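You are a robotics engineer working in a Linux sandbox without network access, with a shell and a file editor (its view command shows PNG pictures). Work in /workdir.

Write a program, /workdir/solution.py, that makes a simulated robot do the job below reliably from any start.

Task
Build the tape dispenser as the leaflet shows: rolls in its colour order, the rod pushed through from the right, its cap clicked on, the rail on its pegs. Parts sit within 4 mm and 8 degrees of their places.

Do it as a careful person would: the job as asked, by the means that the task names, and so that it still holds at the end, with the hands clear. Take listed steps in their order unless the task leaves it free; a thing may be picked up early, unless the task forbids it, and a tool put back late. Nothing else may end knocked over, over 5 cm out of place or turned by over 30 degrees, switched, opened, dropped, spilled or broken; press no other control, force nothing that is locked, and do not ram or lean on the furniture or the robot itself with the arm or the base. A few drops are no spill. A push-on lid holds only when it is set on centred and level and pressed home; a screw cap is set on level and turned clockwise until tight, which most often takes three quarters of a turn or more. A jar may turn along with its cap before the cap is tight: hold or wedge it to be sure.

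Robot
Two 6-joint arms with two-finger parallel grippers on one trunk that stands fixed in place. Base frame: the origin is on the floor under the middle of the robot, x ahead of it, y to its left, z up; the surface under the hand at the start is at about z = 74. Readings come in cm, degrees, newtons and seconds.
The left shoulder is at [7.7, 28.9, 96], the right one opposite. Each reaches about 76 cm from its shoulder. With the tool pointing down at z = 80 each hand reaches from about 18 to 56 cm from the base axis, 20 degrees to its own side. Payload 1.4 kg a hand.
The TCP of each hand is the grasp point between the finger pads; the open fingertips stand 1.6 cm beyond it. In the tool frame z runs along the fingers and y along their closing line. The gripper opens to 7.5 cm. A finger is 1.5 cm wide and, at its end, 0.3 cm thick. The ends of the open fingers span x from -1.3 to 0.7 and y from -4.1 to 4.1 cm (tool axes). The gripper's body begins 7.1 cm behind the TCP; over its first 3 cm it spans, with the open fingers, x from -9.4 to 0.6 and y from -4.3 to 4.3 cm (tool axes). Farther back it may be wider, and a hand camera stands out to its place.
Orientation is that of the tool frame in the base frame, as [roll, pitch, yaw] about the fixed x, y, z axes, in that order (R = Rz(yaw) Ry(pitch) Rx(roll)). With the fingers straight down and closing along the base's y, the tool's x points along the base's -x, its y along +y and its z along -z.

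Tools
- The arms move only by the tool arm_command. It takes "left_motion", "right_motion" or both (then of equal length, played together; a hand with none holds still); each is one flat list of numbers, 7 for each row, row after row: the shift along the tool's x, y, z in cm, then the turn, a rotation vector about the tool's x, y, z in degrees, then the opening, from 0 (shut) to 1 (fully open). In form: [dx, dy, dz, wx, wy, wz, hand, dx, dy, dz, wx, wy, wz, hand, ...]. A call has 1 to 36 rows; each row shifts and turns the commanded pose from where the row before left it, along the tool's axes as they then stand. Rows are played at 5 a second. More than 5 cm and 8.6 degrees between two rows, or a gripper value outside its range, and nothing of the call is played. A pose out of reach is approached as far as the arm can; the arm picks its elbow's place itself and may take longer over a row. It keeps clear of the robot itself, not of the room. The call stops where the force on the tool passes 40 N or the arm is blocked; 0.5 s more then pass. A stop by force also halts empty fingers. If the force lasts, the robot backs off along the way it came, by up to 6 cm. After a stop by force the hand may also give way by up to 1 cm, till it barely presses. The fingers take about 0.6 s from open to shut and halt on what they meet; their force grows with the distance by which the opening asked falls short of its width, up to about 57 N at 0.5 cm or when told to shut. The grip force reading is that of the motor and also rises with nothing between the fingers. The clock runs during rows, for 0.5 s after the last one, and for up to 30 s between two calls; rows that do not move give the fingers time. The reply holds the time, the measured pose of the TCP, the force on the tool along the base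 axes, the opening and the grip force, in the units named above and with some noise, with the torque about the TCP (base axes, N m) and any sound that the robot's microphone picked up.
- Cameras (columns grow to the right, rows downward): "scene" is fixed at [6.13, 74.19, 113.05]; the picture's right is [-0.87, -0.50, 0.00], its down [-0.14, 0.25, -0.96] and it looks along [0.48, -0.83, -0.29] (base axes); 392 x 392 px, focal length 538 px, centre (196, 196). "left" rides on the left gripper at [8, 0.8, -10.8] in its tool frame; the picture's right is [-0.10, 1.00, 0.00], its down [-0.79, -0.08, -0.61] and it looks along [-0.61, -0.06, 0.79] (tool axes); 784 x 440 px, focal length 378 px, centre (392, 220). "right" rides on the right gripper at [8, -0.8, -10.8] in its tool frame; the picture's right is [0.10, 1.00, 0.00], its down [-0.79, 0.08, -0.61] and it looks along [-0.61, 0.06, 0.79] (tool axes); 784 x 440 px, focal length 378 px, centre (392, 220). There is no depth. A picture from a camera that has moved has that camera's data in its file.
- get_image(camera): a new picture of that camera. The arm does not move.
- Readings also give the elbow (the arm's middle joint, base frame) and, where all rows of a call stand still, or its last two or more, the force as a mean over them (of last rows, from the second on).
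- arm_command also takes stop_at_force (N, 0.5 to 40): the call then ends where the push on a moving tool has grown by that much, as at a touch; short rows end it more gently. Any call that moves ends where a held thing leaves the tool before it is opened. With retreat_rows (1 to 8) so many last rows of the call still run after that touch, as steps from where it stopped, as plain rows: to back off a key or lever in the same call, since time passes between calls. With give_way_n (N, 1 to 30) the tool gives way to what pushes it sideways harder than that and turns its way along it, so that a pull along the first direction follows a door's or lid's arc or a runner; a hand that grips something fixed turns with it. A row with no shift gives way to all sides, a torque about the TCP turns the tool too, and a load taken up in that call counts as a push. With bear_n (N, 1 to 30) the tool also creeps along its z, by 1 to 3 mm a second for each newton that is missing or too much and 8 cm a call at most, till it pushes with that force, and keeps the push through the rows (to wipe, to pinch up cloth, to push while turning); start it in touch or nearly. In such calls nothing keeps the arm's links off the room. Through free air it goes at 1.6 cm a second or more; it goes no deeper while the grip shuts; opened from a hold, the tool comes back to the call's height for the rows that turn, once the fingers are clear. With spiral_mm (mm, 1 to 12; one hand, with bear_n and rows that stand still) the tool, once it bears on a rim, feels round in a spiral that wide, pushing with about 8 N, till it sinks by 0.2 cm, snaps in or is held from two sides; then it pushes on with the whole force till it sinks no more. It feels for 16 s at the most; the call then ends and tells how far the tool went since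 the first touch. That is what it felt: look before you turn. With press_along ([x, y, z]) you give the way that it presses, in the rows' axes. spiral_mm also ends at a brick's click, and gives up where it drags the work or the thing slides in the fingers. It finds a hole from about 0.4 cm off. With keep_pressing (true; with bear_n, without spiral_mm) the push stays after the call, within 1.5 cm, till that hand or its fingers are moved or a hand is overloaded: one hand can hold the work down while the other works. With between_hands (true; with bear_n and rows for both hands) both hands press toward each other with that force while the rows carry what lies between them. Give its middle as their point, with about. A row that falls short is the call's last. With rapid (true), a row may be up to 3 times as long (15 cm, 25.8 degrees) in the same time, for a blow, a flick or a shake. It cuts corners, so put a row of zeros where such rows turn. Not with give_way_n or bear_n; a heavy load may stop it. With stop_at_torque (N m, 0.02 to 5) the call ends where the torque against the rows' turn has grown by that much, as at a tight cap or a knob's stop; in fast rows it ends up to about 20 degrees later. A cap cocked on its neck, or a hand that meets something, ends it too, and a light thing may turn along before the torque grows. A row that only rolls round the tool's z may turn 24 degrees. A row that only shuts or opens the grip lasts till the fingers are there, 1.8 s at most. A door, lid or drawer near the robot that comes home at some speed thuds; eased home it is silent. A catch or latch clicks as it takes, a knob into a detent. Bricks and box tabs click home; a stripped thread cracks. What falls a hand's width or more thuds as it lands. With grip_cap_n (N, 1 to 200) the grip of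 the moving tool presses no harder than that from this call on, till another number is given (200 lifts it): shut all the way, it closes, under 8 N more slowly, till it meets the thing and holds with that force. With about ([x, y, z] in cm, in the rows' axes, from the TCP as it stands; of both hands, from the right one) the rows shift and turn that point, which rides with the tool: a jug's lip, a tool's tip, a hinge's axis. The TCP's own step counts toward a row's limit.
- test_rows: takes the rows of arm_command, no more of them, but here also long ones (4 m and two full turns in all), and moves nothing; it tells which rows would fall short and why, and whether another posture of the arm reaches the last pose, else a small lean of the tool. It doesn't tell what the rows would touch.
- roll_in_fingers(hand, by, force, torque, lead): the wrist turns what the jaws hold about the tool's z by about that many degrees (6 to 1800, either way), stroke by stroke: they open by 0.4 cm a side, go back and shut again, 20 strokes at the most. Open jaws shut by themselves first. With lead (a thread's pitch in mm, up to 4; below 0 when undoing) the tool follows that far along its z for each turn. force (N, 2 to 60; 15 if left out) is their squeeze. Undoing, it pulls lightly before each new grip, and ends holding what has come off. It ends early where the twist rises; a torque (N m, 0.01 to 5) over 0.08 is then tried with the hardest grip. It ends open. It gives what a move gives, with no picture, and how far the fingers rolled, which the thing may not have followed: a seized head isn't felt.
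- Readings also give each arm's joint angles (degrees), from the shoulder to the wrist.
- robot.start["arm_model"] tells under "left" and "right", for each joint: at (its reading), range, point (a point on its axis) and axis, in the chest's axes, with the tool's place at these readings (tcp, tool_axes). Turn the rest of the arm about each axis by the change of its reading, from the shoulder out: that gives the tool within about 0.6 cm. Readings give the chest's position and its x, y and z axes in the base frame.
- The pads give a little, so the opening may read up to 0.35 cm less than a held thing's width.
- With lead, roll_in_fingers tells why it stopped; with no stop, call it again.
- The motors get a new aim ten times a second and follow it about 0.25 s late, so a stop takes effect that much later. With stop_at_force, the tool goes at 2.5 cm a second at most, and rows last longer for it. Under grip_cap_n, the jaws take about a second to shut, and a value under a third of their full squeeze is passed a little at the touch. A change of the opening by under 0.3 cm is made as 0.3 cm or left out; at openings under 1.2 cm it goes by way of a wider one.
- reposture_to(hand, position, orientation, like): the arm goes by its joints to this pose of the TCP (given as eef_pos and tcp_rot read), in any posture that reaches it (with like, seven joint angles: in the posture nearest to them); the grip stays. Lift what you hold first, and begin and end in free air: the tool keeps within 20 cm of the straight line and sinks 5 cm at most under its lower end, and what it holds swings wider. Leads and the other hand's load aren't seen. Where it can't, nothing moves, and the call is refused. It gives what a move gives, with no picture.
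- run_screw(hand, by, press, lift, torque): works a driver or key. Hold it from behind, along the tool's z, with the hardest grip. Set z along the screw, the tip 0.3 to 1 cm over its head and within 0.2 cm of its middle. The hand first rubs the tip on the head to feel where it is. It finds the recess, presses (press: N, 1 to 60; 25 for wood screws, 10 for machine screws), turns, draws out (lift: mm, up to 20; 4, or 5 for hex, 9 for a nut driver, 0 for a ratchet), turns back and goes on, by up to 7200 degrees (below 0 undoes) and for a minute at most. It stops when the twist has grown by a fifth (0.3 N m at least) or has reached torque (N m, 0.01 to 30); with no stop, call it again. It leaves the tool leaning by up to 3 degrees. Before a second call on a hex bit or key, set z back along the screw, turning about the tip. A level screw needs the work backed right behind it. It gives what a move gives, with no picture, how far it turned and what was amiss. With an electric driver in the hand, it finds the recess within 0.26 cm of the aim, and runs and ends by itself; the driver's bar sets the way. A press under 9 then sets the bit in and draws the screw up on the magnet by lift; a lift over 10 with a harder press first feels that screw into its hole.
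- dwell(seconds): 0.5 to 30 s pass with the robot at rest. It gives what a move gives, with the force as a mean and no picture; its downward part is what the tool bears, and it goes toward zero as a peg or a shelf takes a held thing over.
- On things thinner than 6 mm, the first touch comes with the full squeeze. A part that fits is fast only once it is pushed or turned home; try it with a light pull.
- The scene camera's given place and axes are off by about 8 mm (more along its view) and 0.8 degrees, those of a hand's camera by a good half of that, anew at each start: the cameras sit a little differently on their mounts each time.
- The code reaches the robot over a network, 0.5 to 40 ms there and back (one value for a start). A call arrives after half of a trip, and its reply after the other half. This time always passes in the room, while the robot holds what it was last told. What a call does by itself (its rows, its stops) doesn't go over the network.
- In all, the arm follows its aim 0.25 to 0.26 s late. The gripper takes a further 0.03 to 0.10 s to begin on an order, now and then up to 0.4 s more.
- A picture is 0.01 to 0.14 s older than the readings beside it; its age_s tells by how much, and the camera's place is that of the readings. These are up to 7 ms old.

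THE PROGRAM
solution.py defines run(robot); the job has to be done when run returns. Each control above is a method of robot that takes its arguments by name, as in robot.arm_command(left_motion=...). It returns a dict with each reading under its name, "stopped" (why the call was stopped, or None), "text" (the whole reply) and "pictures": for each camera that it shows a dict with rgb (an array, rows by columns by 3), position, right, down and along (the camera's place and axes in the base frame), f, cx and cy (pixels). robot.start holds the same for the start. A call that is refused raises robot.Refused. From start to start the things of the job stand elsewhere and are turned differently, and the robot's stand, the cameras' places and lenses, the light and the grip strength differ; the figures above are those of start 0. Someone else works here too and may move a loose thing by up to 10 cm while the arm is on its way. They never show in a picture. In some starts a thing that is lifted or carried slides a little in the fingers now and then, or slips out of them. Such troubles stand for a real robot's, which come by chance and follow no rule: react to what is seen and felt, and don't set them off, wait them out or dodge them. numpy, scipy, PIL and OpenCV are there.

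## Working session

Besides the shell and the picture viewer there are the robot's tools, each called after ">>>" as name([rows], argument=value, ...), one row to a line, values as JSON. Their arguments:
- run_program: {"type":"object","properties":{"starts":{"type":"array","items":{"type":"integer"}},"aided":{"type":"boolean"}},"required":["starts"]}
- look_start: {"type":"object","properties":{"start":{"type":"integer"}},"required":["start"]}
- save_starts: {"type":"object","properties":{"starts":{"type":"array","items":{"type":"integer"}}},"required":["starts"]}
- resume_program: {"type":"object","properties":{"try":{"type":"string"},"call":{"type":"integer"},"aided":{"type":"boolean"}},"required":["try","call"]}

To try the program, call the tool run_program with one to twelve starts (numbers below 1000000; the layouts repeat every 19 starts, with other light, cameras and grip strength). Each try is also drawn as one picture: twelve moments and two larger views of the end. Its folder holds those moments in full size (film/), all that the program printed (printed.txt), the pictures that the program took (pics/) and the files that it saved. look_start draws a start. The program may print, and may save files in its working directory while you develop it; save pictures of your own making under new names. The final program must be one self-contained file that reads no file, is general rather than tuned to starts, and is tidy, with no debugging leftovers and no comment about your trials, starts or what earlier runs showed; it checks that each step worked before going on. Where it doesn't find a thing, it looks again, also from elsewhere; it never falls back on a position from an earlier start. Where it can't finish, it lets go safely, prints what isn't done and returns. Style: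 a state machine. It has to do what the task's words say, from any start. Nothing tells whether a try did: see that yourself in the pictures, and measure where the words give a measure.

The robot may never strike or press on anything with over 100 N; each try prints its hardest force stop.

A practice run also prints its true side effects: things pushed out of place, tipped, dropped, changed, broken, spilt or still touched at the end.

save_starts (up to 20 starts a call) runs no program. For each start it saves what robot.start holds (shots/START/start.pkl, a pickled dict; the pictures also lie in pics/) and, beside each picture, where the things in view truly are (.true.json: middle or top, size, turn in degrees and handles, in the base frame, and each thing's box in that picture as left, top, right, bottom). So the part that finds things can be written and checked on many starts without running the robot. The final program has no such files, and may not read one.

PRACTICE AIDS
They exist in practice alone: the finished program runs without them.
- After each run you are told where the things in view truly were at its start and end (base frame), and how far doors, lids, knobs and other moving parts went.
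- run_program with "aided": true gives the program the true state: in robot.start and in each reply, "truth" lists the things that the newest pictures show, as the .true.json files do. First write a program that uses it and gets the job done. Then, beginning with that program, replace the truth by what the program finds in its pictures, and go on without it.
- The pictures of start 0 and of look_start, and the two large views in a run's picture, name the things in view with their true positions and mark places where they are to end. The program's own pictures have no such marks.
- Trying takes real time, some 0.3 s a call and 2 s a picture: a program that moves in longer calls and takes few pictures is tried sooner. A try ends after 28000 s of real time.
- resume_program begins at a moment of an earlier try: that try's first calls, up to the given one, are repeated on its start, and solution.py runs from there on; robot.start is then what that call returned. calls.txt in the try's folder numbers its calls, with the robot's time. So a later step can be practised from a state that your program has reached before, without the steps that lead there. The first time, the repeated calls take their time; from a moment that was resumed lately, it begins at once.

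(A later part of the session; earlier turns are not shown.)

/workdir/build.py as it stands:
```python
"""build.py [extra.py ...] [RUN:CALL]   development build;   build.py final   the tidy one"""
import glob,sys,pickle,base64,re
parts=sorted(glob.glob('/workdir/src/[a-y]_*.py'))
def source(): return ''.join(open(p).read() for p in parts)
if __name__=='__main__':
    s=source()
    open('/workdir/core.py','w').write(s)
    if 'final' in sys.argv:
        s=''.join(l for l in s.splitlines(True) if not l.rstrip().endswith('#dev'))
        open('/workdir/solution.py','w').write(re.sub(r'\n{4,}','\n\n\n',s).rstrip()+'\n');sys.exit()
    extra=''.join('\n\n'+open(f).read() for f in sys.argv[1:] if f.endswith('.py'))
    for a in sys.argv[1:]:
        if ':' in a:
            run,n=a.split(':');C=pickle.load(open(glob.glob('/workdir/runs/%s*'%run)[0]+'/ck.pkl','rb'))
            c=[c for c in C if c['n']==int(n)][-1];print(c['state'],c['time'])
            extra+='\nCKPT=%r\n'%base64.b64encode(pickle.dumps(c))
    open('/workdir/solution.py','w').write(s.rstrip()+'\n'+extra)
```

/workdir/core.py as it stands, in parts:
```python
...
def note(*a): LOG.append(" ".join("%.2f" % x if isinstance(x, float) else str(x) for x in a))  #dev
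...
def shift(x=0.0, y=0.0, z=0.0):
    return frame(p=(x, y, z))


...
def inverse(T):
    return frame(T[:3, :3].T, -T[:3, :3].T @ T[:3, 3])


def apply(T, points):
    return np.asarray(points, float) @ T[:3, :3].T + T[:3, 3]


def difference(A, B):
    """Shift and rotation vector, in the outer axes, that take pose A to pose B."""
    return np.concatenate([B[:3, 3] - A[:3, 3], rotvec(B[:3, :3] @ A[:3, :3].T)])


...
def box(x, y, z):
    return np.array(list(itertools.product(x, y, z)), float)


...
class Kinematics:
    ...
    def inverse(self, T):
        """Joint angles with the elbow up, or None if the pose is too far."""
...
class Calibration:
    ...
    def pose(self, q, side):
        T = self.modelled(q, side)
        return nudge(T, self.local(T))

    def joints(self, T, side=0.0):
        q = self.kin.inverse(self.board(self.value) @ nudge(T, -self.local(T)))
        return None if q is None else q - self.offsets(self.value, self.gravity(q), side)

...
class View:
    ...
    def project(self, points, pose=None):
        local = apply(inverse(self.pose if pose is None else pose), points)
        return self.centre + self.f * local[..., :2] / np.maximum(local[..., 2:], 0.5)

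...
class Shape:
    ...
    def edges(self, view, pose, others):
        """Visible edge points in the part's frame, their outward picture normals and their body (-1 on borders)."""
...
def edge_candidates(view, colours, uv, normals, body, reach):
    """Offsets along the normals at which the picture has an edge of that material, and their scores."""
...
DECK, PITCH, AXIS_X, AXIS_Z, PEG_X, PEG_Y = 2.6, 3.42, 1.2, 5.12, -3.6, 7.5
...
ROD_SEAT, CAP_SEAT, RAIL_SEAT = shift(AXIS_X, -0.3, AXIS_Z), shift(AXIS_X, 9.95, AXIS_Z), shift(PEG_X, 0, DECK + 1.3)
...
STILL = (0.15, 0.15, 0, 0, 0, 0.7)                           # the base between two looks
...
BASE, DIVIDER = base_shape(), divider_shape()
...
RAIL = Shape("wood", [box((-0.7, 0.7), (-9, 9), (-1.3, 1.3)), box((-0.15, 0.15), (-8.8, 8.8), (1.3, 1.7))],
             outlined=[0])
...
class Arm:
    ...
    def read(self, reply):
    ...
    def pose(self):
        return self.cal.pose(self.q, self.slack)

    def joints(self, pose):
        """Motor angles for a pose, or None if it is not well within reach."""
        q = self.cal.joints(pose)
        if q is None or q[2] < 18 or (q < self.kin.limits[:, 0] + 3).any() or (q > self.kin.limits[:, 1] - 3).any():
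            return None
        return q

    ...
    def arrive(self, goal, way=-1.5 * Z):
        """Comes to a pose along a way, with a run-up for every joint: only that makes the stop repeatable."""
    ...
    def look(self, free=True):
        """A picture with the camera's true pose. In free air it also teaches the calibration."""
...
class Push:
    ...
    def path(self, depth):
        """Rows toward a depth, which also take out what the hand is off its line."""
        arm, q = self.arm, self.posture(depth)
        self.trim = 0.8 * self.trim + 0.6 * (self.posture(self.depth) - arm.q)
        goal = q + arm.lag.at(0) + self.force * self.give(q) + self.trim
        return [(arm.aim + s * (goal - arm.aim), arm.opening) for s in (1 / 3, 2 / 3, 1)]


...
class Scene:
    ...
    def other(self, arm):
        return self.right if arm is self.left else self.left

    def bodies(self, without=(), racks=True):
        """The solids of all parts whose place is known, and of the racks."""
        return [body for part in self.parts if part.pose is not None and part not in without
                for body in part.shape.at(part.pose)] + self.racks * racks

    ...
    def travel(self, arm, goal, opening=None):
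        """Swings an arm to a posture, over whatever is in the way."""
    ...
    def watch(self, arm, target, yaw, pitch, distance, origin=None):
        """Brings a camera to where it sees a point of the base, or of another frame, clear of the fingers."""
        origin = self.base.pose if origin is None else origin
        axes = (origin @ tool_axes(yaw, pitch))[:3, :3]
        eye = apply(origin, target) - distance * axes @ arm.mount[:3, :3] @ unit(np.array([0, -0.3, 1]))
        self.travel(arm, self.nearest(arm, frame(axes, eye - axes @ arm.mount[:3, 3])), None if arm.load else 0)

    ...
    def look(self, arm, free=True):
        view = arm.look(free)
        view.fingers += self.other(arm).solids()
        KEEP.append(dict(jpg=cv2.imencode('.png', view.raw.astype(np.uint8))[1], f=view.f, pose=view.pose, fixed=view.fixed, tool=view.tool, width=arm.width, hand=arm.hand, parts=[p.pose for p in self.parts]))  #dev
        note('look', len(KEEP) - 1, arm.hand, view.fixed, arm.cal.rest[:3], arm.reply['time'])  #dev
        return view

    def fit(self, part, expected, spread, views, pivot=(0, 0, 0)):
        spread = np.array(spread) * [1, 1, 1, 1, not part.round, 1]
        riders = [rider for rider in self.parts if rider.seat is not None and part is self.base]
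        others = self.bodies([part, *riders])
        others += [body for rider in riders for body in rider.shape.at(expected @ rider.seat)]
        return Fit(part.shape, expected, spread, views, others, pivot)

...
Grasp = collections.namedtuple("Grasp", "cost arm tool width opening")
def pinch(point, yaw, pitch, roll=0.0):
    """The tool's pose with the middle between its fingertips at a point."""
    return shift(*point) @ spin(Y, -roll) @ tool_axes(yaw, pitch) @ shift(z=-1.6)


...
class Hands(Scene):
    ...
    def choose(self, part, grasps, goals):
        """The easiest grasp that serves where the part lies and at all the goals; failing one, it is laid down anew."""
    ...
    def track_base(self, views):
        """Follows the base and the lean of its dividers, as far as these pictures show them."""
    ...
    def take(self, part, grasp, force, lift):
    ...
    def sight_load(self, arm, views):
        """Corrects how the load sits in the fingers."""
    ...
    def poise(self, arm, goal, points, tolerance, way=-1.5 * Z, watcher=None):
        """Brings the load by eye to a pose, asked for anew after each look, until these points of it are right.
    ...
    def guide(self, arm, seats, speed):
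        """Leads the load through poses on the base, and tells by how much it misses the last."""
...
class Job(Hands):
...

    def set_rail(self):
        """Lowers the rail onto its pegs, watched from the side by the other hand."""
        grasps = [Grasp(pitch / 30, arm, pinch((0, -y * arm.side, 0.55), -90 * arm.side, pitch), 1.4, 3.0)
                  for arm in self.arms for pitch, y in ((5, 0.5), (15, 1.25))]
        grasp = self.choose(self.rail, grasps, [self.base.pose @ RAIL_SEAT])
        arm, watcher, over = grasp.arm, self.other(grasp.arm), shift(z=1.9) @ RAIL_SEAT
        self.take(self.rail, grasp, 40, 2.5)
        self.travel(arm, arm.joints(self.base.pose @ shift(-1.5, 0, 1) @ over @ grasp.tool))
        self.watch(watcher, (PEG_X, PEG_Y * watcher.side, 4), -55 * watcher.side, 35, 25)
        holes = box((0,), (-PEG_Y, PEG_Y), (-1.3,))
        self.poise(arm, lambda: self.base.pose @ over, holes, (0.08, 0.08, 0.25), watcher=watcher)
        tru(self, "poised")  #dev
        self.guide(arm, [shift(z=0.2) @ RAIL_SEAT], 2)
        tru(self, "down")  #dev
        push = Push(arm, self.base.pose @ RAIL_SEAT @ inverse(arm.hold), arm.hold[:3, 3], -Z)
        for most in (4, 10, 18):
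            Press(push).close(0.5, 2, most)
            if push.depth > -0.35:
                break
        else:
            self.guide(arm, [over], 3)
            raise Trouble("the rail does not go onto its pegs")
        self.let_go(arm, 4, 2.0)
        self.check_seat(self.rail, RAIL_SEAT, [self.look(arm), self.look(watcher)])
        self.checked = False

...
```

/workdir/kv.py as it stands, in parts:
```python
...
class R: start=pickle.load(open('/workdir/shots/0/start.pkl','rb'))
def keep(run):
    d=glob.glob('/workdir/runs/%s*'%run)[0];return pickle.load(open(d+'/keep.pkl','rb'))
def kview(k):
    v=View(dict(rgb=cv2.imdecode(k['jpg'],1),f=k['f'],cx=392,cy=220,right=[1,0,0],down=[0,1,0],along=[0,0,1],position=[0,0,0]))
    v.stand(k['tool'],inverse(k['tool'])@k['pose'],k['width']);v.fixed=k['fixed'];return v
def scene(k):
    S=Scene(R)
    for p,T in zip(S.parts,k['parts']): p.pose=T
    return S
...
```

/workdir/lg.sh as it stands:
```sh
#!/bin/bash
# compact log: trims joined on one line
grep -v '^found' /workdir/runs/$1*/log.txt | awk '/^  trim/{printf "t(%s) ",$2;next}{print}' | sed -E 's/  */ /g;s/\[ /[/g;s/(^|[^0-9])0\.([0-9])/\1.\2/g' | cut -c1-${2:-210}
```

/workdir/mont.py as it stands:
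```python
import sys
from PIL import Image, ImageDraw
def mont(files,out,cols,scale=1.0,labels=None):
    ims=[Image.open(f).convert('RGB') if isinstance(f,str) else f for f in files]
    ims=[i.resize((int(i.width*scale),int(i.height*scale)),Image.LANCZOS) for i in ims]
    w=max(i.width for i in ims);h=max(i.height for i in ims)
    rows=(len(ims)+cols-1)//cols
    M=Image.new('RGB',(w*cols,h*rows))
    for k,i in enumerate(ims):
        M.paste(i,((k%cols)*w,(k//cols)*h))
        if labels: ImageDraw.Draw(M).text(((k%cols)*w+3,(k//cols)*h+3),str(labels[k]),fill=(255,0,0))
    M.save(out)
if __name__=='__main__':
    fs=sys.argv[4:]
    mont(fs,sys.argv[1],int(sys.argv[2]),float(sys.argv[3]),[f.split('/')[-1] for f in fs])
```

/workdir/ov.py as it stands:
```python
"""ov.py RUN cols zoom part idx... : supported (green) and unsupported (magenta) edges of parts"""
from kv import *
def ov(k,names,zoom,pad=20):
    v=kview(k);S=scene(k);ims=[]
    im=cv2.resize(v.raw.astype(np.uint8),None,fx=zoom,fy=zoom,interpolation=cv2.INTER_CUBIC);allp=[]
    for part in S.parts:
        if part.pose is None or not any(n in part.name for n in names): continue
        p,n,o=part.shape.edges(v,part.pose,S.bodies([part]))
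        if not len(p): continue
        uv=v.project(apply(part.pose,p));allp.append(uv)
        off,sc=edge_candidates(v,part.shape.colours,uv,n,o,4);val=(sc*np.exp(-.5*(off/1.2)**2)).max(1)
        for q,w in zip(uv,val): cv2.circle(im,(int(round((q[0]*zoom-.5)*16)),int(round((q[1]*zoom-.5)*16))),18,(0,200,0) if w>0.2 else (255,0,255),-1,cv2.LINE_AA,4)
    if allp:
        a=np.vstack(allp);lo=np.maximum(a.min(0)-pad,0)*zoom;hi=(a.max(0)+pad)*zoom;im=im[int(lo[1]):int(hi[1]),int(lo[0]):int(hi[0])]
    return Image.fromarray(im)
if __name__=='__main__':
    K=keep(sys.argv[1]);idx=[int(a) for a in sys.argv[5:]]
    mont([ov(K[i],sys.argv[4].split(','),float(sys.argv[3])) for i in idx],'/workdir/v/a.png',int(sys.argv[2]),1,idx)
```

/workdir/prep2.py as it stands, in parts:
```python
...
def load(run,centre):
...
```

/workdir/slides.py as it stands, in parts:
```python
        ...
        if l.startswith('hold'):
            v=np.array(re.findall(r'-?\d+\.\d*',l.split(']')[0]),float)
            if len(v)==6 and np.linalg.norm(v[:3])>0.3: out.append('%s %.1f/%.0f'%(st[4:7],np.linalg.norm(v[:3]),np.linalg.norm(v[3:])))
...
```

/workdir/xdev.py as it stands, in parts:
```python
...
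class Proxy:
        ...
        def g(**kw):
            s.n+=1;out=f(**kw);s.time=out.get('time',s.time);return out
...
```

```bash
cd /workdir && ls shots | sort -n | tr '\n' ' '; cat > camstat.py <<'E'
from dbg import *
import glob,sys,os
def stat(rgb):
    a=cv2.GaussianBlur(rgb.astype(np.float32),(0,0),2)[::4,::4]+2;r,g,b=cv2.split(a)
    m=(b>1.15*r)&(b>1.08*g)&(g>0.93*r)&(g<1.7*r)&(b>15)
    if m.sum()<200: return None
    m&=b>0.6*np.percentile(b[m],85)
    med=np.median(a[m],0)-2
    G=rgb[...,1].astype(np.float32);hp=G-cv2.GaussianBlur(G,(0,0),1.5)
    noise=1.48*np.median(np.abs(hp[::4,::4][m]))/med[1]
    g1=np.hypot(*np.gradient(cv2.GaussianBlur(G,(0,0),0.5)));g2=np.hypot(*np.gradient(cv2.GaussianBlur(G,(0,0),2.5)))
    sharp=np.percentile(g1,99.7)/np.percentile(g2,99.7)
    return med[1],np.log(med[2]/med[0]),np.log(med[0]*med[2]/med[1]**2),noise,sharp,(rgb.max(2)>=254).mean(),m.mean()
def allstats():
    out=[]
    for d in glob.glob('/workdir/shots/*'):
        if not os.path.exists(d+'/start.pkl'): continue
        s=pickle.load(open(d+'/start.pkl','rb'))
        for h in('left','right'):
            t=stat(np.asarray(s['pictures'][h]['rgb'])[...,:3])
            if t is None: print('no mat',d,h)
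            else: out.append((int(d.split('/')[-1]),h[0],*t))
    return out
if __name__=='__main__':
    out=allstats();print(len(out),'cameras')
    for k,n in enumerate(('green','b/r','tint','noise','sharp','sat','mat share')):
        o=sorted(out,key=lambda x:x[2+k]);f=lambda L:' '.join('%d%s:%.3g'%(x[0],x[1],x[2+k]) for x in L)
        print(n,'| low',f(o[:6]),'| median %.3g'%o[len(o)//2][2+k],'| high',f(o[-6:]))
E
python3 camstat.py
```

```text
0 1 2 3 4 5 6 7 8 9 10 11 12 13 14 15 16 17 18 200 201 202 203 204 205 206 207 208 209 210 211 212 213 214 215 216 217 218 219 78 cameras
green | low 1l:87.6 202l:93.6 205l:97 18l:97 216l:98.7 202r:98.9 | median 120 | high 5l:147 214l:149 17l:149 203r:150 14r:155 8r:163
b/r | low 14r:0.323 8l:0.326 14l:0.332 214l:0.354 5l:0.354 210l:0.358 | median 0.455 | high 10l:0.522 2r:0.524 204r:0.529 18l:0.536 217l:0.546 2l:0.566
tint | low 212l:0.0317 8l:0.0521 8r:0.0618 213r:0.0665 212r:0.0725 213l:0.0749 | median 0.111 | high 208l:0.157 215l:0.163 216r:0.164 1l:0.172 216l:0.177 205r:0.189
noise | low 14r:0.0083 10r:0.00946 219l:0.00997 17r:0.00998 200l:0.0106 219r:0.0111 | median 0.0156 | high 9l:0.0255 204l:0.027 207r:0.027 215l:0.0272 205l:0.03 13l:0.0311
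sharp | low 10r:2.14 17r:2.15 13r:2.21 16r:2.23 208r:2.25 217r:2.31 | median 2.92 | high 12r:3.64 3r:3.65 2r:3.65 211r:3.76 216l:3.78 6l:3.85
sat | low 219l:0 217r:0 18l:0 208l:3.19e-05 214l:4.35e-05 11r:5.22e-05 | median 0.0198 | high 16r:0.122 14l:0.123 205r:0.125 8r:0.131 201l:0.137 6r:0.151
mat share | low 14l:0.134 204l:0.152 214l:0.164 1l:0.167 213r:0.172 208l:0.172 | median 0.307 | high 4r:0.381 200l:0.384 204r:0.39 9l:0.398 0l:0.412 5r:0.415
```

>>> save_starts(starts=[220,221,222,223,224,225,226,227,228,229,230,231,232,233,234,235,236,237,238,90])

```text
shots/220: start.pkl, pics/000_scene.true.json, pics/000_right.true.json, pics/000_left.true.json
shots/221: start.pkl, pics/000_scene.true.json, pics/000_right.true.json, pics/000_left.true.json
shots/222: start.pkl, pics/000_scene.true.json, pics/000_right.true.json, pics/000_left.true.json
shots/223: start.pkl, pics/000_scene.true.json, pics/000_right.true.json, pics/000_left.true.json
shots/224: start.pkl, pics/000_scene.true.json, pics/000_right.true.json, pics/000_left.true.json
shots/225: start.pkl, pics/000_scene.true.json, pics/000_right.true.json, pics/000_left.true.json
shots/226: start.pkl, pics/000_scene.true.json, pics/000_right.true.json, pics/000_left.true.json
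shots/227: start.pkl, pics/000_scene.true.json, pics/000_right.true.json, pics/000_left.true.json
shots/228: start.pkl, pics/000_scene.true.json, pics/000_right.true.json, pics/000_left.true.json
shots/229: start.pkl, pics/000_scene.true.json, pics/000_right.true.json, pics/000_left.true.json
shots/230: start.pkl, pics/000_scene.true.json, pics/000_right.true.json, pics/000_left.true.json
shots/231: start.pkl, pics/000_scene.true.json, pics/000_right.true.json, pics/000_left.true.json
shots/232: start.pkl, pics/000_scene.true.json, pics/000_right.true.json, pics/000_left.true.json
shots/233: start.pkl, pics/000_scene.true.json, pics/000_right.true.json, pics/000_left.true.json
shots/234: start.pkl, pics/000_scene.true.json, pics/000_right.true.json, pics/000_left.true.json
shots/235: start.pkl, pics/000_scene.true.json, pics/000_right.true.json, pics/000_left.true.json
shots/236: start.pkl, pics/000_scene.true.json, pics/000_right.true.json, pics/000_left.true.json
shots/237: start.pkl, pics/000_scene.true.json, pics/000_right.true.json, pics/000_left.true.json
shots/238: start.pkl, pics/000_scene.true.json, pics/000_right.true.json, pics/000_left.true.json
shots/90: start.pkl, pics/000_scene.true.json, pics/000_right.true.json, pics/000_left.true.json
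```

```bash
cd /workdir && python3 camstat.py; python3 - <<'E'
from ov import *
from camstat import stat
s=pickle.load(open('/workdir/shots/90/start.pkl','rb'))
for h in('left','right'): print(h,np.round(stat(np.asarray(s['pictures'][h]['rgb'])[...,:3]),3))
K=keep('066_start90')
for h in('left','right'):
    print(h,' '.join('%d:%d'%(i,(stat(cv2.imdecode(k['jpg'],1)) or [0])[0]) for i,k in enumerate(K) if k['hand']==h))
for r in (93,94,98,99):
    K=keep('066_start%d'%r)
    for h in('left','right'):
        print(r,h,np.percentile([(stat(cv2.imdecode(k['jpg'],1)) or [np.nan])[0] for i,k in enumerate(K) if k['hand']==h],[0,10,50,90,100]))
E
```

```text
118 cameras
green | low 90r:40.9 1l:87.6 236l:87.7 225l:90.2 224l:90.9 235l:91.9 | median 118 | high 17l:149 203r:150 228l:151 14r:155 8r:163 228r:164
b/r | low 238r:0.262 235r:0.291 14r:0.323 8l:0.326 14l:0.332 235l:0.352 | median 0.452 | high 204r:0.529 18l:0.536 217l:0.546 232r:0.562 2l:0.566 90r:0.597
tint | low 212l:0.0317 8l:0.0521 8r:0.0618 213r:0.0665 222r:0.0678 212r:0.0725 | median 0.118 | high 215l:0.163 216r:0.164 231r:0.172 1l:0.172 216l:0.177 205r:0.189
noise | low 14r:0.0083 228l:0.00895 10r:0.00946 219l:0.00997 17r:0.00998 232l:0.0103 | median 0.0163 | high 215l:0.0272 220l:0.0279 236l:0.0284 205l:0.03 13l:0.0311 90r:0.0345
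sharp | low 224r:2.03 10r:2.14 17r:2.15 13r:2.21 16r:2.23 208r:2.25 | median 2.87 | high 3r:3.65 2r:3.65 238l:3.66 211r:3.76 216l:3.78 6l:3.85
sat | low 219l:0 227l:0 233l:0 217r:0 90r:0 237r:0 | median 0.0137 | high 14l:0.123 205r:0.125 8r:0.131 201l:0.137 6r:0.151 230r:0.158
mat share | low 14l:0.134 204l:0.152 227l:0.163 214l:0.164 1l:0.167 213r:0.172 | median 0.306 | high 231l:0.398 232r:0.409 228r:0.41 0l:0.412 5r:0.415 233r:0.418
left [115.34   0.35   0.15   0.02   2.32   0.06   0.29]
right [40.93  0.6   0.11  0.04  2.27  0.    0.39]
left 0:98 2:116 3:96 4:114 5:119 6:117 13:128 14:124 17:110 18:128 19:127 20:120 21:91 22:121 23:114 24:125 25:119 26:101 27:127 28:118 29:125 30:116 31:109 32:110 33:119 34:123 35:126 36:106 37:114 38:121 39:107 40:97 41:125 42:129 43:122 68:120 69:121 70:119 71:125 72:103 74:109 75:119 76:103 77:113 78:115 80:123
right 1:40 7:39 8:40 9:43 10:49 11:39 12:70 15:34 16:38 44:40 45:41 46:40 47:37 48:47 49:40 50:40 51:42 52:40 53:42 54:42 55:44 56:37 57:43 58:42 59:40 60:38 61:34 62:36 63:33 64:39 65:37 66:38 67:42 73:44 79:47 81:37 82:41 83:50 84:42 85:42 86:42 87:46 88:42 89:44 90:39 91:44 92:44 93:43 94:40 95:44 96:43 97:41 98:47 99:39 100:40 101:43 102:44 103:45 104:41 105:48 106:39 107:45 108:45 109:45
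93 left [ 97.15 104.96 117.13 130.83 141.04]
93 right [nan nan nan nan nan]
94 left [ 80.63  88.19  97.   106.87 125.48]
94 right [ 57.14  99.51 105.08 116.96 131.78]
98 left [ 82.91 104.03 116.34 126.72 133.92]
98 right [nan nan nan nan nan]
99 left [ 85.05 113.25 127.49 143.19 156.3 ]
99 right [ 91.63  98.59 110.2  122.39 191.22]
```

>>> save_starts(starts=[240,241,242,243,244,245,246,247,248,249,250,251,252,253,254,255,256,257,258,259])

```text
shots/240: start.pkl, pics/000_scene.true.json, pics/000_right.true.json, pics/000_left.true.json
shots/241: start.pkl, pics/000_scene.true.json, pics/000_right.true.json, pics/000_left.true.json
shots/242: start.pkl, pics/000_scene.true.json, pics/000_right.true.json, pics/000_left.true.json
shots/243: start.pkl, pics/000_scene.true.json, pics/000_right.true.json, pics/000_left.true.json
shots/244: start.pkl, pics/000_scene.true.json, pics/000_right.true.json, pics/000_left.true.json
shots/245: start.pkl, pics/000_scene.true.json, pics/000_right.true.json, pics/000_left.true.json
shots/246: start.pkl, pics/000_scene.true.json, pics/000_right.true.json, pics/000_left.true.json
shots/247: start.pkl, pics/000_scene.true.json, pics/000_right.true.json, pics/000_left.true.json
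shots/248: start.pkl, pics/000_scene.true.json, pics/000_right.true.json, pics/000_left.true.json
shots/249: start.pkl, pics/000_scene.true.json, pics/000_right.true.json, pics/000_left.true.json
shots/250: start.pkl, pics/000_scene.true.json, pics/000_right.true.json, pics/000_left.true.json
shots/251: start.pkl, pics/000_scene.true.json, pics/000_right.true.json, pics/000_left.true.json
shots/252: start.pkl, pics/000_scene.true.json, pics/000_right.true.json, pics/000_left.true.json
shots/253: start.pkl, pics/000_scene.true.json, pics/000_right.true.json, pics/000_left.true.json
shots/254: start.pkl, pics/000_scene.true.json, pics/000_right.true.json, pics/000_left.true.json
shots/255: start.pkl, pics/000_scene.true.json, pics/000_right.true.json, pics/000_left.true.json
shots/256: start.pkl, pics/000_scene.true.json, pics/000_right.true.json, pics/000_left.true.json
shots/257: start.pkl, pics/000_scene.true.json, pics/000_right.true.json, pics/000_left.true.json
shots/258: start.pkl, pics/000_scene.true.json, pics/000_right.true.json, pics/000_left.true.json
shots/259: start.pkl, pics/000_scene.true.json, pics/000_right.true.json, pics/000_left.true.json
```

>>> save_starts(starts=[260,261,262,263,264,265,266,267,268,269,270,271,272,273,274,275,276,277,278,279])

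```text
shots/260: start.pkl, pics/000_scene.true.json, pics/000_right.true.json, pics/000_left.true.json
shots/261: start.pkl, pics/000_scene.true.json, pics/000_right.true.json, pics/000_left.true.json
shots/262: start.pkl, pics/000_scene.true.json, pics/000_right.true.json, pics/000_left.true.json
shots/263: start.pkl, pics/000_scene.true.json, pics/000_right.true.json, pics/000_left.true.json
shots/264: start.pkl, pics/000_scene.true.json, pics/000_right.true.json, pics/000_left.true.json
shots/265: start.pkl, pics/000_scene.true.json, pics/000_right.true.json, pics/000_left.true.json
shots/266: start.pkl, pics/000_scene.true.json, pics/000_right.true.json, pics/000_left.true.json
shots/267: start.pkl, pics/000_scene.true.json, pics/000_right.true.json, pics/000_left.true.json
shots/268: start.pkl, pics/000_scene.true.json, pics/000_right.true.json, pics/000_left.true.json
shots/269: start.pkl, pics/000_scene.true.json, pics/000_right.true.json, pics/000_left.true.json
shots/270: start.pkl, pics/000_scene.true.json, pics/000_right.true.json, pics/000_left.true.json
shots/271: start.pkl, pics/000_scene.true.json, pics/000_right.true.json, pics/000_left.true.json
shots/272: start.pkl, pics/000_scene.true.json, pics/000_right.true.json, pics/000_left.true.json
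shots/273: start.pkl, pics/000_scene.true.json, pics/000_right.true.json, pics/000_left.true.json
shots/274: start.pkl, pics/000_scene.true.json, pics/000_right.true.json, pics/000_left.true.json
shots/275: start.pkl, pics/000_scene.true.json, pics/000_right.true.json, pics/000_left.true.json
shots/276: start.pkl, pics/000_scene.true.json, pics/000_right.true.json, pics/000_left.true.json
shots/277: start.pkl, pics/000_scene.true.json, pics/000_right.true.json, pics/000_left.true.json
shots/278: start.pkl, pics/000_scene.true.json, pics/000_right.true.json, pics/000_left.true.json
shots/279: start.pkl, pics/000_scene.true.json, pics/000_right.true.json, pics/000_left.true.json
```

>>> save_starts(starts=[280,281,282,283,284,285,286,287,288,289,290,291,292,293,294,295,296,297,298,299])

```text
shots/280: start.pkl, pics/000_scene.true.json, pics/000_right.true.json, pics/000_left.true.json
shots/281: start.pkl, pics/000_scene.true.json, pics/000_right.true.json, pics/000_left.true.json
shots/282: start.pkl, pics/000_scene.true.json, pics/000_right.true.json, pics/000_left.true.json
shots/283: start.pkl, pics/000_scene.true.json, pics/000_right.true.json, pics/000_left.true.json
shots/284: start.pkl, pics/000_scene.true.json, pics/000_right.true.json, pics/000_left.true.json
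shots/285: start.pkl, pics/000_scene.true.json, pics/000_right.true.json, pics/000_left.true.json
shots/286: start.pkl, pics/000_scene.true.json, pics/000_right.true.json, pics/000_left.true.json
shots/287: start.pkl, pics/000_scene.true.json, pics/000_right.true.json, pics/000_left.true.json
shots/288: start.pkl, pics/000_scene.true.json, pics/000_right.true.json, pics/000_left.true.json
shots/289: start.pkl, pics/000_scene.true.json, pics/000_right.true.json, pics/000_left.true.json
shots/290: start.pkl, pics/000_scene.true.json, pics/000_right.true.json, pics/000_left.true.json
shots/291: start.pkl, pics/000_scene.true.json, pics/000_right.true.json, pics/000_left.true.json
shots/292: start.pkl, pics/000_scene.true.json, pics/000_right.true.json, pics/000_left.true.json
shots/293: start.pkl, pics/000_scene.true.json, pics/000_right.true.json, pics/000_left.true.json
shots/294: start.pkl, pics/000_scene.true.json, pics/000_right.true.json, pics/000_left.true.json
shots/295: start.pkl, pics/000_scene.true.json, pics/000_right.true.json, pics/000_left.true.json
shots/296: start.pkl, pics/000_scene.true.json, pics/000_right.true.json, pics/000_left.true.json
shots/297: start.pkl, pics/000_scene.true.json, pics/000_right.true.json, pics/000_left.true.json
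shots/298: start.pkl, pics/000_scene.true.json, pics/000_right.true.json, pics/000_left.true.json
shots/299: start.pkl, pics/000_scene.true.json, pics/000_right.true.json, pics/000_left.true.json
```

>>> save_starts(starts=[300,301,302,303,304,305,306,307,308,309,310,311,312,313,314,315,316,317,318,319])

```text
shots/300: start.pkl, pics/000_scene.true.json, pics/000_right.true.json, pics/000_left.true.json
shots/301: start.pkl, pics/000_scene.true.json, pics/000_right.true.json, pics/000_left.true.json
shots/302: start.pkl, pics/000_scene.true.json, pics/000_right.true.json, pics/000_left.true.json
shots/303: start.pkl, pics/000_scene.true.json, pics/000_right.true.json, pics/000_left.true.json
shots/304: start.pkl, pics/000_scene.true.json, pics/000_right.true.json, pics/000_left.true.json
shots/305: start.pkl, pics/000_scene.true.json, pics/000_right.true.json, pics/000_left.true.json
shots/306: start.pkl, pics/000_scene.true.json, pics/000_right.true.json, pics/000_left.true.json
shots/307: start.pkl, pics/000_scene.true.json, pics/000_right.true.json, pics/000_left.true.json
shots/308: start.pkl, pics/000_scene.true.json, pics/000_right.true.json, pics/000_left.true.json
shots/309: start.pkl, pics/000_scene.true.json, pics/000_right.true.json, pics/000_left.true.json
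shots/310: start.pkl, pics/000_scene.true.json, pics/000_right.true.json, pics/000_left.true.json
shots/311: start.pkl, pics/000_scene.true.json, pics/000_right.true.json, pics/000_left.true.json
shots/312: start.pkl, pics/000_scene.true.json, pics/000_right.true.json, pics/000_left.true.json
shots/313: start.pkl, pics/000_scene.true.json, pics/000_right.true.json, pics/000_left.true.json
shots/314: start.pkl, pics/000_scene.true.json, pics/000_right.true.json, pics/000_left.true.json
shots/315: start.pkl, pics/000_scene.true.json, pics/000_right.true.json, pics/000_left.true.json
shots/316: start.pkl, pics/000_scene.true.json, pics/000_right.true.json, pics/000_left.true.json
shots/317: start.pkl, pics/000_scene.true.json, pics/000_right.true.json, pics/000_left.true.json
shots/318: start.pkl, pics/000_scene.true.json, pics/000_right.true.json, pics/000_left.true.json
shots/319: start.pkl, pics/000_scene.true.json, pics/000_right.true.json, pics/000_left.true.json
```

>>> save_starts(starts=[320,321,322,323,324,325,326,327,328,329,330,331,332,333,334,335,336,337,338,339])

```text
shots/320: start.pkl, pics/000_scene.true.json, pics/000_right.true.json, pics/000_left.true.json
shots/321: start.pkl, pics/000_scene.true.json, pics/000_right.true.json, pics/000_left.true.json
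shots/322: start.pkl, pics/000_scene.true.json, pics/000_right.true.json, pics/000_left.true.json
shots/323: start.pkl, pics/000_scene.true.json, pics/000_right.true.json, pics/000_left.true.json
shots/324: start.pkl, pics/000_scene.true.json, pics/000_right.true.json, pics/000_left.true.json
shots/325: start.pkl, pics/000_scene.true.json, pics/000_right.true.json, pics/000_left.true.json
shots/326: start.pkl, pics/000_scene.true.json, pics/000_right.true.json, pics/000_left.true.json
shots/327: start.pkl, pics/000_scene.true.json, pics/000_right.true.json, pics/000_left.true.json
shots/328: start.pkl, pics/000_scene.true.json, pics/000_right.true.json, pics/000_left.true.json
shots/329: start.pkl, pics/000_scene.true.json, pics/000_right.true.json, pics/000_left.true.json
shots/330: start.pkl, pics/000_scene.true.json, pics/000_right.true.json, pics/000_left.true.json
shots/331: start.pkl, pics/000_scene.true.json, pics/000_right.true.json, pics/000_left.true.json
shots/332: start.pkl, pics/000_scene.true.json, pics/000_right.true.json, pics/000_left.true.json
shots/333: start.pkl, pics/000_scene.true.json, pics/000_right.true.json, pics/000_left.true.json
shots/334: start.pkl, pics/000_scene.true.json, pics/000_right.true.json, pics/000_left.true.json
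shots/335: start.pkl, pics/000_scene.true.json, pics/000_right.true.json, pics/000_left.true.json
shots/336: start.pkl, pics/000_scene.true.json, pics/000_right.true.json, pics/000_left.true.json
shots/337: start.pkl, pics/000_scene.true.json, pics/000_right.true.json, pics/000_left.true.json
shots/338: start.pkl, pics/000_scene.true.json, pics/000_right.true.json, pics/000_left.true.json
shots/339: start.pkl, pics/000_scene.true.json, pics/000_right.true.json, pics/000_left.true.json
```

```bash
cd /workdir && python3 camstat.py
```

```text
318 cameras
green | low 90r:40.9 263l:83.6 309l:85.3 293l:85.4 1l:87.6 236l:87.7 | median 116 | high 290r:157 283l:159 8r:163 228r:164 245l:171 334l:174
b/r | low 238r:0.262 334l:0.267 285l:0.279 255r:0.285 235r:0.291 278l:0.302 | median 0.452 | high 324r:0.582 330r:0.584 90r:0.597 319r:0.602 281l:0.625 281r:0.628
tint | low 333r:-0.0406 282r:0.0271 212l:0.0317 241r:0.0366 271l:0.0483 8l:0.0521 | median 0.115 | high 1l:0.172 216l:0.177 302r:0.18 300l:0.184 205r:0.189 274l:0.191
noise | low 14r:0.0083 252l:0.00883 228l:0.00895 290r:0.00932 324r:0.00938 10r:0.00946 | median 0.0157 | high 269r:0.0288 205l:0.03 309l:0.0306 13l:0.0311 263l:0.0326 90r:0.0345
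sharp | low 224r:2.03 10r:2.14 17r:2.15 326r:2.19 261l:2.2 286r:2.2 | median 2.9 | high 310l:3.81 262l:3.82 303l:3.83 288l:3.84 6l:3.85 289l:3.87
sat | low 219l:0 251l:0 227l:0 318l:0 261l:0 233l:0 | median 0.015 | high 6r:0.151 288r:0.151 260l:0.157 230r:0.158 247l:0.165 314r:0.182
mat share | low 299l:0.109 14l:0.134 318l:0.135 337l:0.137 242l:0.145 204l:0.152 | median 0.306 | high 0l:0.412 5r:0.415 246r:0.417 307l:0.418 233r:0.418 251l:0.419
```

```bash
cd /workdir && ls -la runs/*/keep.pkl | awk '{print $5,$9}' | tail -12; cat > r1.py <<'E'
from ov import *
import re,sys
for run in sys.argv[1:]:
    K=keep(run);L=open(glob.glob('/workdir/runs/%s*'%run)[0]+'/log.txt').read().split('\n')
    state=None;looks=[]
    for l in L:
        if l.startswith('=='): state=l.split()[1];looks=[]
        if state!='set_rail': continue
        if l.startswith('look'): looks.append(int(l.split()[1]))
        if l.startswith('guided') and len(looks)>2:
            a,b=K[looks[-2]],K[looks[-1]];looks=[];va,vb=kview(a),kview(b);S=scene(b)
            vb.fingers+=va.fingers;va.fingers+=vb.fingers[:5]
            B=S.base.pose;R0=B@shift(z=1.9)@RAIL_SEAT
            for p in S.parts[1:-1]: p.seat=inverse(B)@p.pose
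            out=[]
            for vs in([va],[vb],[va,vb]):
                f=S.fit(S.rail,R0,(.3,.3,.3,1,2,1),vs);g=S.fit(S.base,B,STILL,vs)
                d=difference(shift(z=1.9)@RAIL_SEAT,inverse(B)@f.pose)*[1,1,1,57,57,57];e=difference(np.eye(4),inverse(B)@g.pose)*[1,1,1,57,57,57]
                # bottom of the rail at both holes
                h=apply(inverse(B)@f.pose,box((0,),(-PEG_Y,PEG_Y),(-1.3,)))-box((PEG_X,),(-PEG_Y,PEG_Y),(DECK+1.9,))
                out.append('x %5.2f %5.2f y %5.2f z %5.2f ry %4.1f|b %5.2f %5.2f %4.1f (%d)'%(h[0,0],h[1,0],h[0,1],d[2],d[4],e[0],e[1],e[5],g.count))
            print(run[-2:],'IN ' if float(re.findall(r'-?\d+\.\d*',l)[2])<0.6 else 'out',' || '.join(out).replace('0.','.'))
E
python3 r1.py 066_start93 066_start94 066_start98 066_start99
```

```text
5065527 runs/051_start40/keep.pkl
1453931 runs/052_start40/keep.pkl
11472718 runs/053_start52/keep.pkl
22645338 runs/054_start52/keep.pkl
31938068 runs/055_start52/keep.pkl
24368831 runs/056_start52/keep.pkl
28300754 runs/058_start44/keep.pkl
50619702 runs/066_start90/keep.pkl
65015276 runs/066_start93/keep.pkl
94967843 runs/066_start94/keep.pkl
70677681 runs/066_start98/keep.pkl
104762617 runs/066_start99/keep.pkl
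93 out x -.06 -.07 y -.18 z -.08 ry -.2|b  .01 -.00  .0 (28) || x -.14 -.01 y -.02 z -.16 ry  .6|b -.01 -.00  .1 (228) || x -.10 -.08 y  .06 z -.12 ry  .3|b -.00 -.00  .0 (256)
93 IN  x  .11 -.00 y -.21 z  .06 ry -.1|b  .00 -.00 -.1 (27) || x  .06  .10 y  .05 z  .01 ry  .2|b -.02 -.01  .0 (227) || x  .02  .05 y -.09 z  .10 ry -.4|b -.01 -.01 -.0 (254)
94 out x -.00 -.04 y  .05 z -.07 ry  .1|b  .01 -.00 -.0 (32) || x  .02 -.01 y -.00 z -.09 ry -.8|b  .05  .00 -.2 (167) || x  .01 -.04 y  .04 z -.10 ry -.2|b -.00 -.00 -.0 (201)
94 out x -.09 -.08 y -.01 z  .01 ry  .3|b -.01  .00 -.1 (33) || x -.08 -.04 y  .02 z -.09 ry -.7|b  .05  .01 -.2 (170) || x -.09 -.08 y  .04 z -.08 ry -.1|b  .00  .00  .0 (203)
94 out x  .04  .02 y -.00 z  .00 ry  .2|b -.00  .00 -.1 (31) || x  .03  .07 y  .02 z -.01 ry -.7|b  .03 -.00 -.2 (169) || x  .03  .02 y  .09 z -.01 ry  .0|b  .01 -.00 -.1 (201)
94 IN  x  .00  .02 y -.09 z  .12 ry  .4|b -.01  .00 -.1 (32) || x  .03  .05 y  .08 z  .05 ry -.7|b  .05  .00 -.1 (171) || x  .01  .02 y  .09 z  .05 ry  .1|b  .01  .00  .0 (203)
98 IN  x  .05  .02 y -.10 z  .05 ry  1.6|b  .03 -.00 -.1 (36) || x  .09  .14 y -.02 z -.06 ry -.1|b -.01 -.00 -.0 (225) || x  .05  .03 y -.02 z  .02 ry  1.4|b  .00 -.00 -.1 (261)
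99 out x  .07  .07 y -.07 z -.19 ry -.0|b -.02  .00 -.0 (28) || x  .07  .10 y -.09 z -.10 ry  .2|b  .01 -.01 -.0 (167) || x  .08  .09 y -.07 z -.10 ry -.3|b  .01 -.01 -.0 (195)
99 out x  .08  .03 y -.09 z -.06 ry -.0|b  .03 -.00  .0 (57) || x  .11  .09 y -.06 z -.04 ry  .2|b -.01  .01  .0 (165) || x  .08  .04 y -.10 z  .06 ry  .2|b  .00  .01 -.1 (220)
99 out x  .03  .01 y  .00 z -.04 ry  .5|b  .02  .00  .0 (31) || x  .07  .04 y -.07 z -.06 ry  .3|b -.01 -.00  .0 (167) || x  .04  .02 y -.08 z -.00 ry  .4|b -.01 -.00  .0 (196)
99 IN  x -.12 -.09 y -.01 z -.13 ry -.2|b  .01 -.00  .1 (31) || x -.10 -.08 y  .02 z  .01 ry -.3|b  .03 -.01 -.4 (168) || x -.09 -.07 y  .07 z -.03 ry -.7|b  .02 -.01 -.3 (199)
```

```bash
cd /workdir && for d in runs/04* runs/05* runs/066*; do [ -f $d/log.txt ] && python3 - $d <<'E'
import sys,re
L=open(sys.argv[1]+'/log.txt').read().split('\n');st=None;out=[]
for i,l in enumerate(L):
    if l.startswith('=='): st=l.split()[1];first=True
    if st=='set_rail' and l.startswith('guided') and first: first=False;n=re.findall(r'-?\d+\.\d*',l);out.append('%s,%s,%s'%tuple(n[:3]))
if out: print(sys.argv[1][5:].replace('start',''),' '.join(out).replace('0.','.'),end=' | ')
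E
done; cat > xrail.py <<'E'
def experiment(J,state):
    self=J
    grasps = [Grasp(pitch / 30, arm, pinch((0, -y * arm.side, 0.55), -90 * arm.side, pitch), 1.4, 3.0)
              for arm in self.arms for pitch, y in ((5, 0.5), (15, 1.25))]
    grasp = self.choose(self.rail, grasps, [self.base.pose @ RAIL_SEAT])
    arm, watcher, over = grasp.arm, self.other(grasp.arm), shift(z=1.9) @ RAIL_SEAT
    self.take(self.rail, grasp, 40, 2.5)
    self.travel(arm, arm.joints(self.base.pose @ shift(-1.5, 0, 1) @ over @ grasp.tool))
    self.watch(watcher, (PEG_X, PEG_Y * watcher.side, 4), -55 * watcher.side, 35, 25)
    holes = box((0,), (-PEG_Y, PEG_Y), (-1.3,))
    self.poise(arm, lambda: self.base.pose @ over, holes, (0.08, 0.08, 0.25), watcher=watcher)
    for x,y in [(0,0)]+[(x,y) for x in (-.2,-.1,0,.1,.2) for y in (-.2,-.1,0,.1,.2)]+[(0,0)]*4:
        a=shift(x,y)
        for _ in range(3):
            arm.arrive(self.base.pose@a@over@inverse(arm.hold))
            if np.abs(difference(self.base.pose@a@over,arm.pose@arm.hold)[:2]).max()<0.06: break
        top=(apply(inverse(self.base.pose@RAIL_SEAT)@arm.pose@arm.hold,holes)-holes)
        m=self.guide(arm,[a@shift(z=0.9)@RAIL_SEAT],2)
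        pre=(apply(inverse(self.base.pose@RAIL_SEAT)@arm.pose@arm.hold,holes)-holes)
        views=[self.look(arm,False),self.look(watcher)];self.sight_load(arm,views);self.track_base(views)
        seen=(apply(inverse(self.base.pose@RAIL_SEAT)@arm.pose@arm.hold,holes)-holes)
        note('EXP',float(x),float(y),'top',top.ravel()[[0,3,1]],'felt',pre.ravel()[[0,3,1,2,5]],'seen',seen.ravel()[[0,3,1,2,5]])
        self.guide(arm,[shift(z=0.6)@over],3)
E
python3 build.py xdev.py xrail.py 066_start94:519
```

```text
047_0 .01,-.07,-. | 048_0 -.05,-.06,.07 | 049_36 .05,.06,.04 | 050_43 -.1,.08,.08 | 050_51 -.03,-.12,.04 | 050_52 -.06,.03,.04 | 057_39 .04,.02,-.1 | 057_41 .08,.01,.04 | 057_42 .05,-.06,.07 | 057_45 .03,-.03,.03 | 057_53 .03,-.04,-.04 | 057_55 -.03,-.03,.08 | 057_56 -.04,.02,.07 | 059_44 .02,.05,-.03 | 066_93 .05,.03,1.16 .01,.11,-. | 066_94 .,-.05,1.22 -.04,-.,1.2 .01,-.07,1.21 -.01,.18,-.04 | 066_98 .08,.1,.11 | 066_99 .06,-.17,1.21 .03,-.13,1.33 .07,-.18,1.22 -.03,.1,-.02 | set_rail 872.5
```

>>> resume_program(try="066_start94", call=519)

```text
start 94: the program ran to its end; ended at 1157 s after 205 calls; force stops 0; side effects: tape rail is still touched; picture: runs/074_start94/film.png
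truly, at the start (base frame, cm): dispenser base middle [43.8, -12.8, 76.8], turned -91.0 degrees; divider middle [41.0, 29.1, 78.5], turned -91.0 degrees; divider middle [41.0, 25.1, 78.5], turned -91.0 degrees; divider middle [41.0, 21.1, 78.5], turned -91.0 degrees; divider middle [40.9, 17.1, 78.5], turned -91.0 degrees; divider middle [40.9, 13.1, 78.5], turned -91.0 degrees; divider middle [40.8, 9.1, 78.5], turned -91.0 degrees; washi tape middle [26.9, -36.5, 77.2], turned 175.0 degrees; washi tape middle [26.8, -47.7, 77.2], turned 175.0 degrees; washi tape middle [27.0, -25.3, 77.2], turned 175.0 degrees; washi tape middle [26.9, -42.1, 77.2], turned 175.0 degrees; washi tape middle [27.0, -30.9, 77.2], turned 175.0 degrees; dispenser rod middle [44.9, -36.2, 76.2], turned -98.0 degrees; front rail middle [21.9, -6.3, 76.3], turned 102.0 degrees; end cap middle [27.9, 13.2, 76.2], turned -91.0 degrees; blue project board middle [32.7, -9.3, 75.1], turned -91.0 degrees
truly, at the end (base frame, cm): dispenser base middle [29.4, 0.2, 76.8], turned -95.0 degrees; divider middle [31.4, 8.5, 80.0], turned -95.0 degrees; divider middle [31.1, 5.2, 80.0], turned -95.0 degrees; divider middle [30.8, 1.7, 80.0], turned -95.0 degrees; divider middle [30.5, -1.7, 80.0], turned -95.0 degrees; divider middle [30.2, -5.1, 80.0], turned -95.0 degrees; divider middle [30.0, -8.4, 80.0], turned -95.0 degrees; washi tape middle [31.2, 6.8, 79.8], turned -5.0 degrees; washi tape middle [30.9, 3.6, 79.8], turned 175.0 degrees; washi tape middle [30.7, 0.2, 79.8], turned -5.0 degrees; washi tape middle [30.4, -3.2, 79.8], turned 175.0 degrees; washi tape middle [30.1, -6.6, 79.8], turned -5.0 degrees; dispenser rod middle [30.7, -0.2, 79.8], turned -5.0 degrees; front rail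 middle [25.5, 0.4, 80.9], turned 85.0 degrees; end cap middle [31.6, 10.0, 79.8], turned -5.0 degrees; blue project board middle [32.7, -9.2, 75.1], turned -91.0 degrees
```

```bash
cd /workdir && ./lg.sh 074_start94 200 | grep EXP
```

```text
EXP .00 .00 top [-0. .09 .04] felt [-.02 -.04 .09 1.15 1.15] seen [.01 0. .13 1.04 1.28]
EXP -.20 -.20 top [-.2 -.26 -.21] felt [-.18 -.22 -.22 1.44 1.4 ] seen [-.16 -.21 -.21 1.45 1.48]
EXP -.20 -.10 top [-.3 -.26 -.16] felt [-.26 -.29 -.05 1.45 1.51] seen [-.38 -.38 -.11 1.46 1.51]
EXP -.20 .00 top [-.36 -.27 .03] felt [-.26 -.21 0. 1.43 1.44] seen [-.26 -.25 -.02 1.46 1.41]
EXP -.20 .10 top [-.23 -.21 .05] felt [-.16 -.17 -.01 .89 .87] seen [-.04 -.01 .06 .87 .83]
EXP -.20 .20 top [-.23 -.21 .22] felt [-.27 -.26 .21 1.41 1.41] seen [-.33 -.31 .2 1.44 1.48]
EXP -.10 -.20 top [-.16 -.12 -.21] felt [-.11 -.13 -.28 1.49 1.46] seen [-.17 -.16 -.3 1.45 1.5 ]
EXP -.10 -.10 top [-.17 -.11 -.09] felt [-.12 -.08 -.12 1.46 1.48] seen [-.04 -.05 -.07 1.45 1.46]
EXP -.10 .00 top [-.1 -.1 .1] felt [-.01 -.04 .1 .93 .97] seen [-.04 -.05 .06 .88 .9 ]
EXP -.10 .10 top [-.21 -.12 -.04] felt [.06 -0. .08 .92 .94] seen [.06 -.02 .08 .94 .93]
EXP -.10 .20 top [-.12 -.13 .2 ] felt [-.05 -.11 .16 .93 .96] seen [-.04 -.08 .17 .9 .96]
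EXP .00 -.20 top [.02 -.03 -.25] felt [-.02 -.04 -.13 1.36 1.48] seen [-.08 -.1 -.14 1.45 1.49]
EXP .00 -.10 top [-.08 -.03 -.16] felt [.05 .03 -.12 1.45 1.46] seen [.05 .07 -.16 1.45 1.49]
EXP .00 .00 top [-.01 .03 .02] felt [.04 .01 -.11 1.47 1.4 ] seen [.08 .03 -.08 1.45 1.49]
EXP .00 .10 top [-.12 -.05 .13] felt [0. .01 .12 1.01 .97] seen [-.04 -.03 .08 .94 .83]
EXP .00 .20 top [-.18 -.11 .29] felt [-.06 -.07 .26 1.41 1.38] seen [-.01 -.04 .36 1.44 1.48]
EXP .10 -.20 top [.08 .07 -.2 ] felt [.06 .05 -.22 1.44 1.43] seen [.02 -.01 -.29 1.46 1.52]
EXP .10 -.10 top [.03 .02 -.11] felt [.12 .09 -.1 1.52 1.51] seen [.11 .11 -.1 1.46 1.55]
EXP .10 .00 top [.03 .07 .04] felt [-.01 -0. .06 .93 .96] seen [.02 -0. .13 .91 .93]
EXP .10 .10 top [.03 0. .1 ] felt [.1 .1 -0. 1.51 1.45] seen [.19 .17 .08 1.45 1.56]
EXP .10 .20 top [0. .05 .24] felt [.05 .06 .2 .87 .88] seen [-.03 0. .11 .86 .78]
EXP .20 -.20 top [.17 .21 -.2 ] felt [.21 .23 -.29 1.44 1.44] seen [.23 .23 -.14 1.38 1.65]
EXP .20 -.10 top [.2 .18 -.16] felt [.26 .22 -.03 1.45 1.51] seen [.24 .21 -.09 1.4 1.62]
EXP .20 .00 top [.18 .18 -.02] felt [.04 .02 .14 .82 .88] seen [-0. -.08 .08 .86 .71]
EXP .20 .10 top [.13 .16 .11] felt [.16 .15 .12 1.42 1.43] seen [.19 .19 .19 1.43 1.55]
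EXP .20 .20 top [.15 .19 .14] felt [.28 .27 .13 1.49 1.51] seen [.26 .36 .1 1.43 1.56]
EXP .00 .00 top [-.01 -.01 .02] felt [-.05 -.07 .06 .76 .83] seen [-.03 -.06 .08 .75 .72]
EXP .00 .00 top [.02 .04 0. ] felt [-.09 -.09 .06 .88 .9 ] seen [-.03 -.06 .09 .84 .88]
EXP .00 .00 top [-.06 -.01 .02] felt [-.02 -.03 .08 .8 .84] seen [0. -.04 .09 .81 .84]
EXP .00 .00 top [-.06 -.08 .08] felt [-.03 -.05 -.03 1.44 1.42] seen [-.16 -.13 -.04 1.41 1.48]
```

```bash
cd /workdir && cat > r2.py <<'E'
from ov import *
def resid(shape,pose,views,others):
    rows=[]
    for v in views:
        p,n,o=shape.edges(v,pose,others)
        if not len(p): continue
        uv=v.project(apply(pose,p));off,sc=edge_candidates(v,shape.colours,uv,n,o,4)
        val=sc*np.exp(-.5*(off/2)**2);b=val.argmax(1);r=np.arange(len(p));ok=val[r,b]>0.2
        dist=np.linalg.norm(apply(pose,p)-v.pose[:3,3],axis=1)
        rows.append(np.c_[p,off[r,b]*dist/v.f][ok])
    return np.vstack(rows)
for run in('066_start93','066_start94','066_start98','066_start99'):
    K=keep(run);S=scene(K[13]);vs=[kview(k) for k in K[:12] if k['fixed']]
    f=S.fit(S.rail,S.rail.pose,(.1,.1,0,0,0,.5),vs);R=resid(RAIL,f.pose,vs,S.bodies([S.rail]))
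    g=lambda m:'%.3f(%d)'%(np.median(R[m,3]),m.sum()) if m.any() else '-'
    e=np.abs(R[:,1])>8.99;top=R[:,2]>1.29;bot=R[:,2]<-1.29
    print(run[-2:],'rail: end top',g(e&top),'end bottom',g(e&bot),'end vertical',g(e&~top&~bot),'long top',g(~e&top),'long bottom',g(~e&bot))
    f=S.fit(S.base,S.base.pose,(.1,.1,0,0,0,.5),vs);R=resid(BASE,f.pose,vs,S.bodies([S.base]))
    e=np.abs(R[:,1])>9.99;top=R[:,2]>2.55;bot=R[:,2]<.19;l=np.abs(R[:,0])>4.79
    print('   base: end top',g(e&top),'end bottom',g(e&bot),'end vertical',g(e&~top&~bot),'long top',g(~e&top&l),'long bottom',g(~e&bot))
E
python3 r2.py; python3 - <<'E'
import json
for t in json.load(open('/workdir/shots/200/pics/000_right.true.json'))+json.load(open('/workdir/shots/200/pics/000_left.true.json')):
    if 'rail' in t['name'] or 'base' in t['name']: print({k:v for k,v in t.items() if k!='box'})
E
```

```text
93 rail: end top -0.023(15) end bottom -0.031(42) end vertical -0.054(115) long top 0.000(390) long bottom -0.005(427)
   base: end top 0.033(521) end bottom 0.003(242) end vertical 0.002(118) long top -0.008(1062) long bottom -
94 rail: end top -0.079(12) end bottom -0.022(35) end vertical -0.018(95) long top -0.007(337) long bottom -0.004(299)
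   base: end top 0.009(504) end bottom -0.008(271) end vertical -0.006(117) long top -0.041(1107) long bottom 0.014(554)
98 rail: end top 0.001(14) end bottom -0.015(28) end vertical -0.061(77) long top -0.015(300) long bottom -0.031(372)
   base: end top 0.022(435) end bottom 0.009(230) end vertical -0.004(109) long top -0.007(969) long bottom -0.002(325)
99 rail: end top -0.028(23) end bottom -0.031(34) end vertical -0.037(116) long top -0.012(400) long bottom -0.000(402)
   base: end top 0.012(507) end bottom -0.004(211) end vertical -0.009(98) long top -0.032(909) long bottom -Traceback (most recent call last):
  File "<stdin>", line 2, in <module>
TypeError: unsupported operand type(s) for +: 'dict' and 'dict'
```

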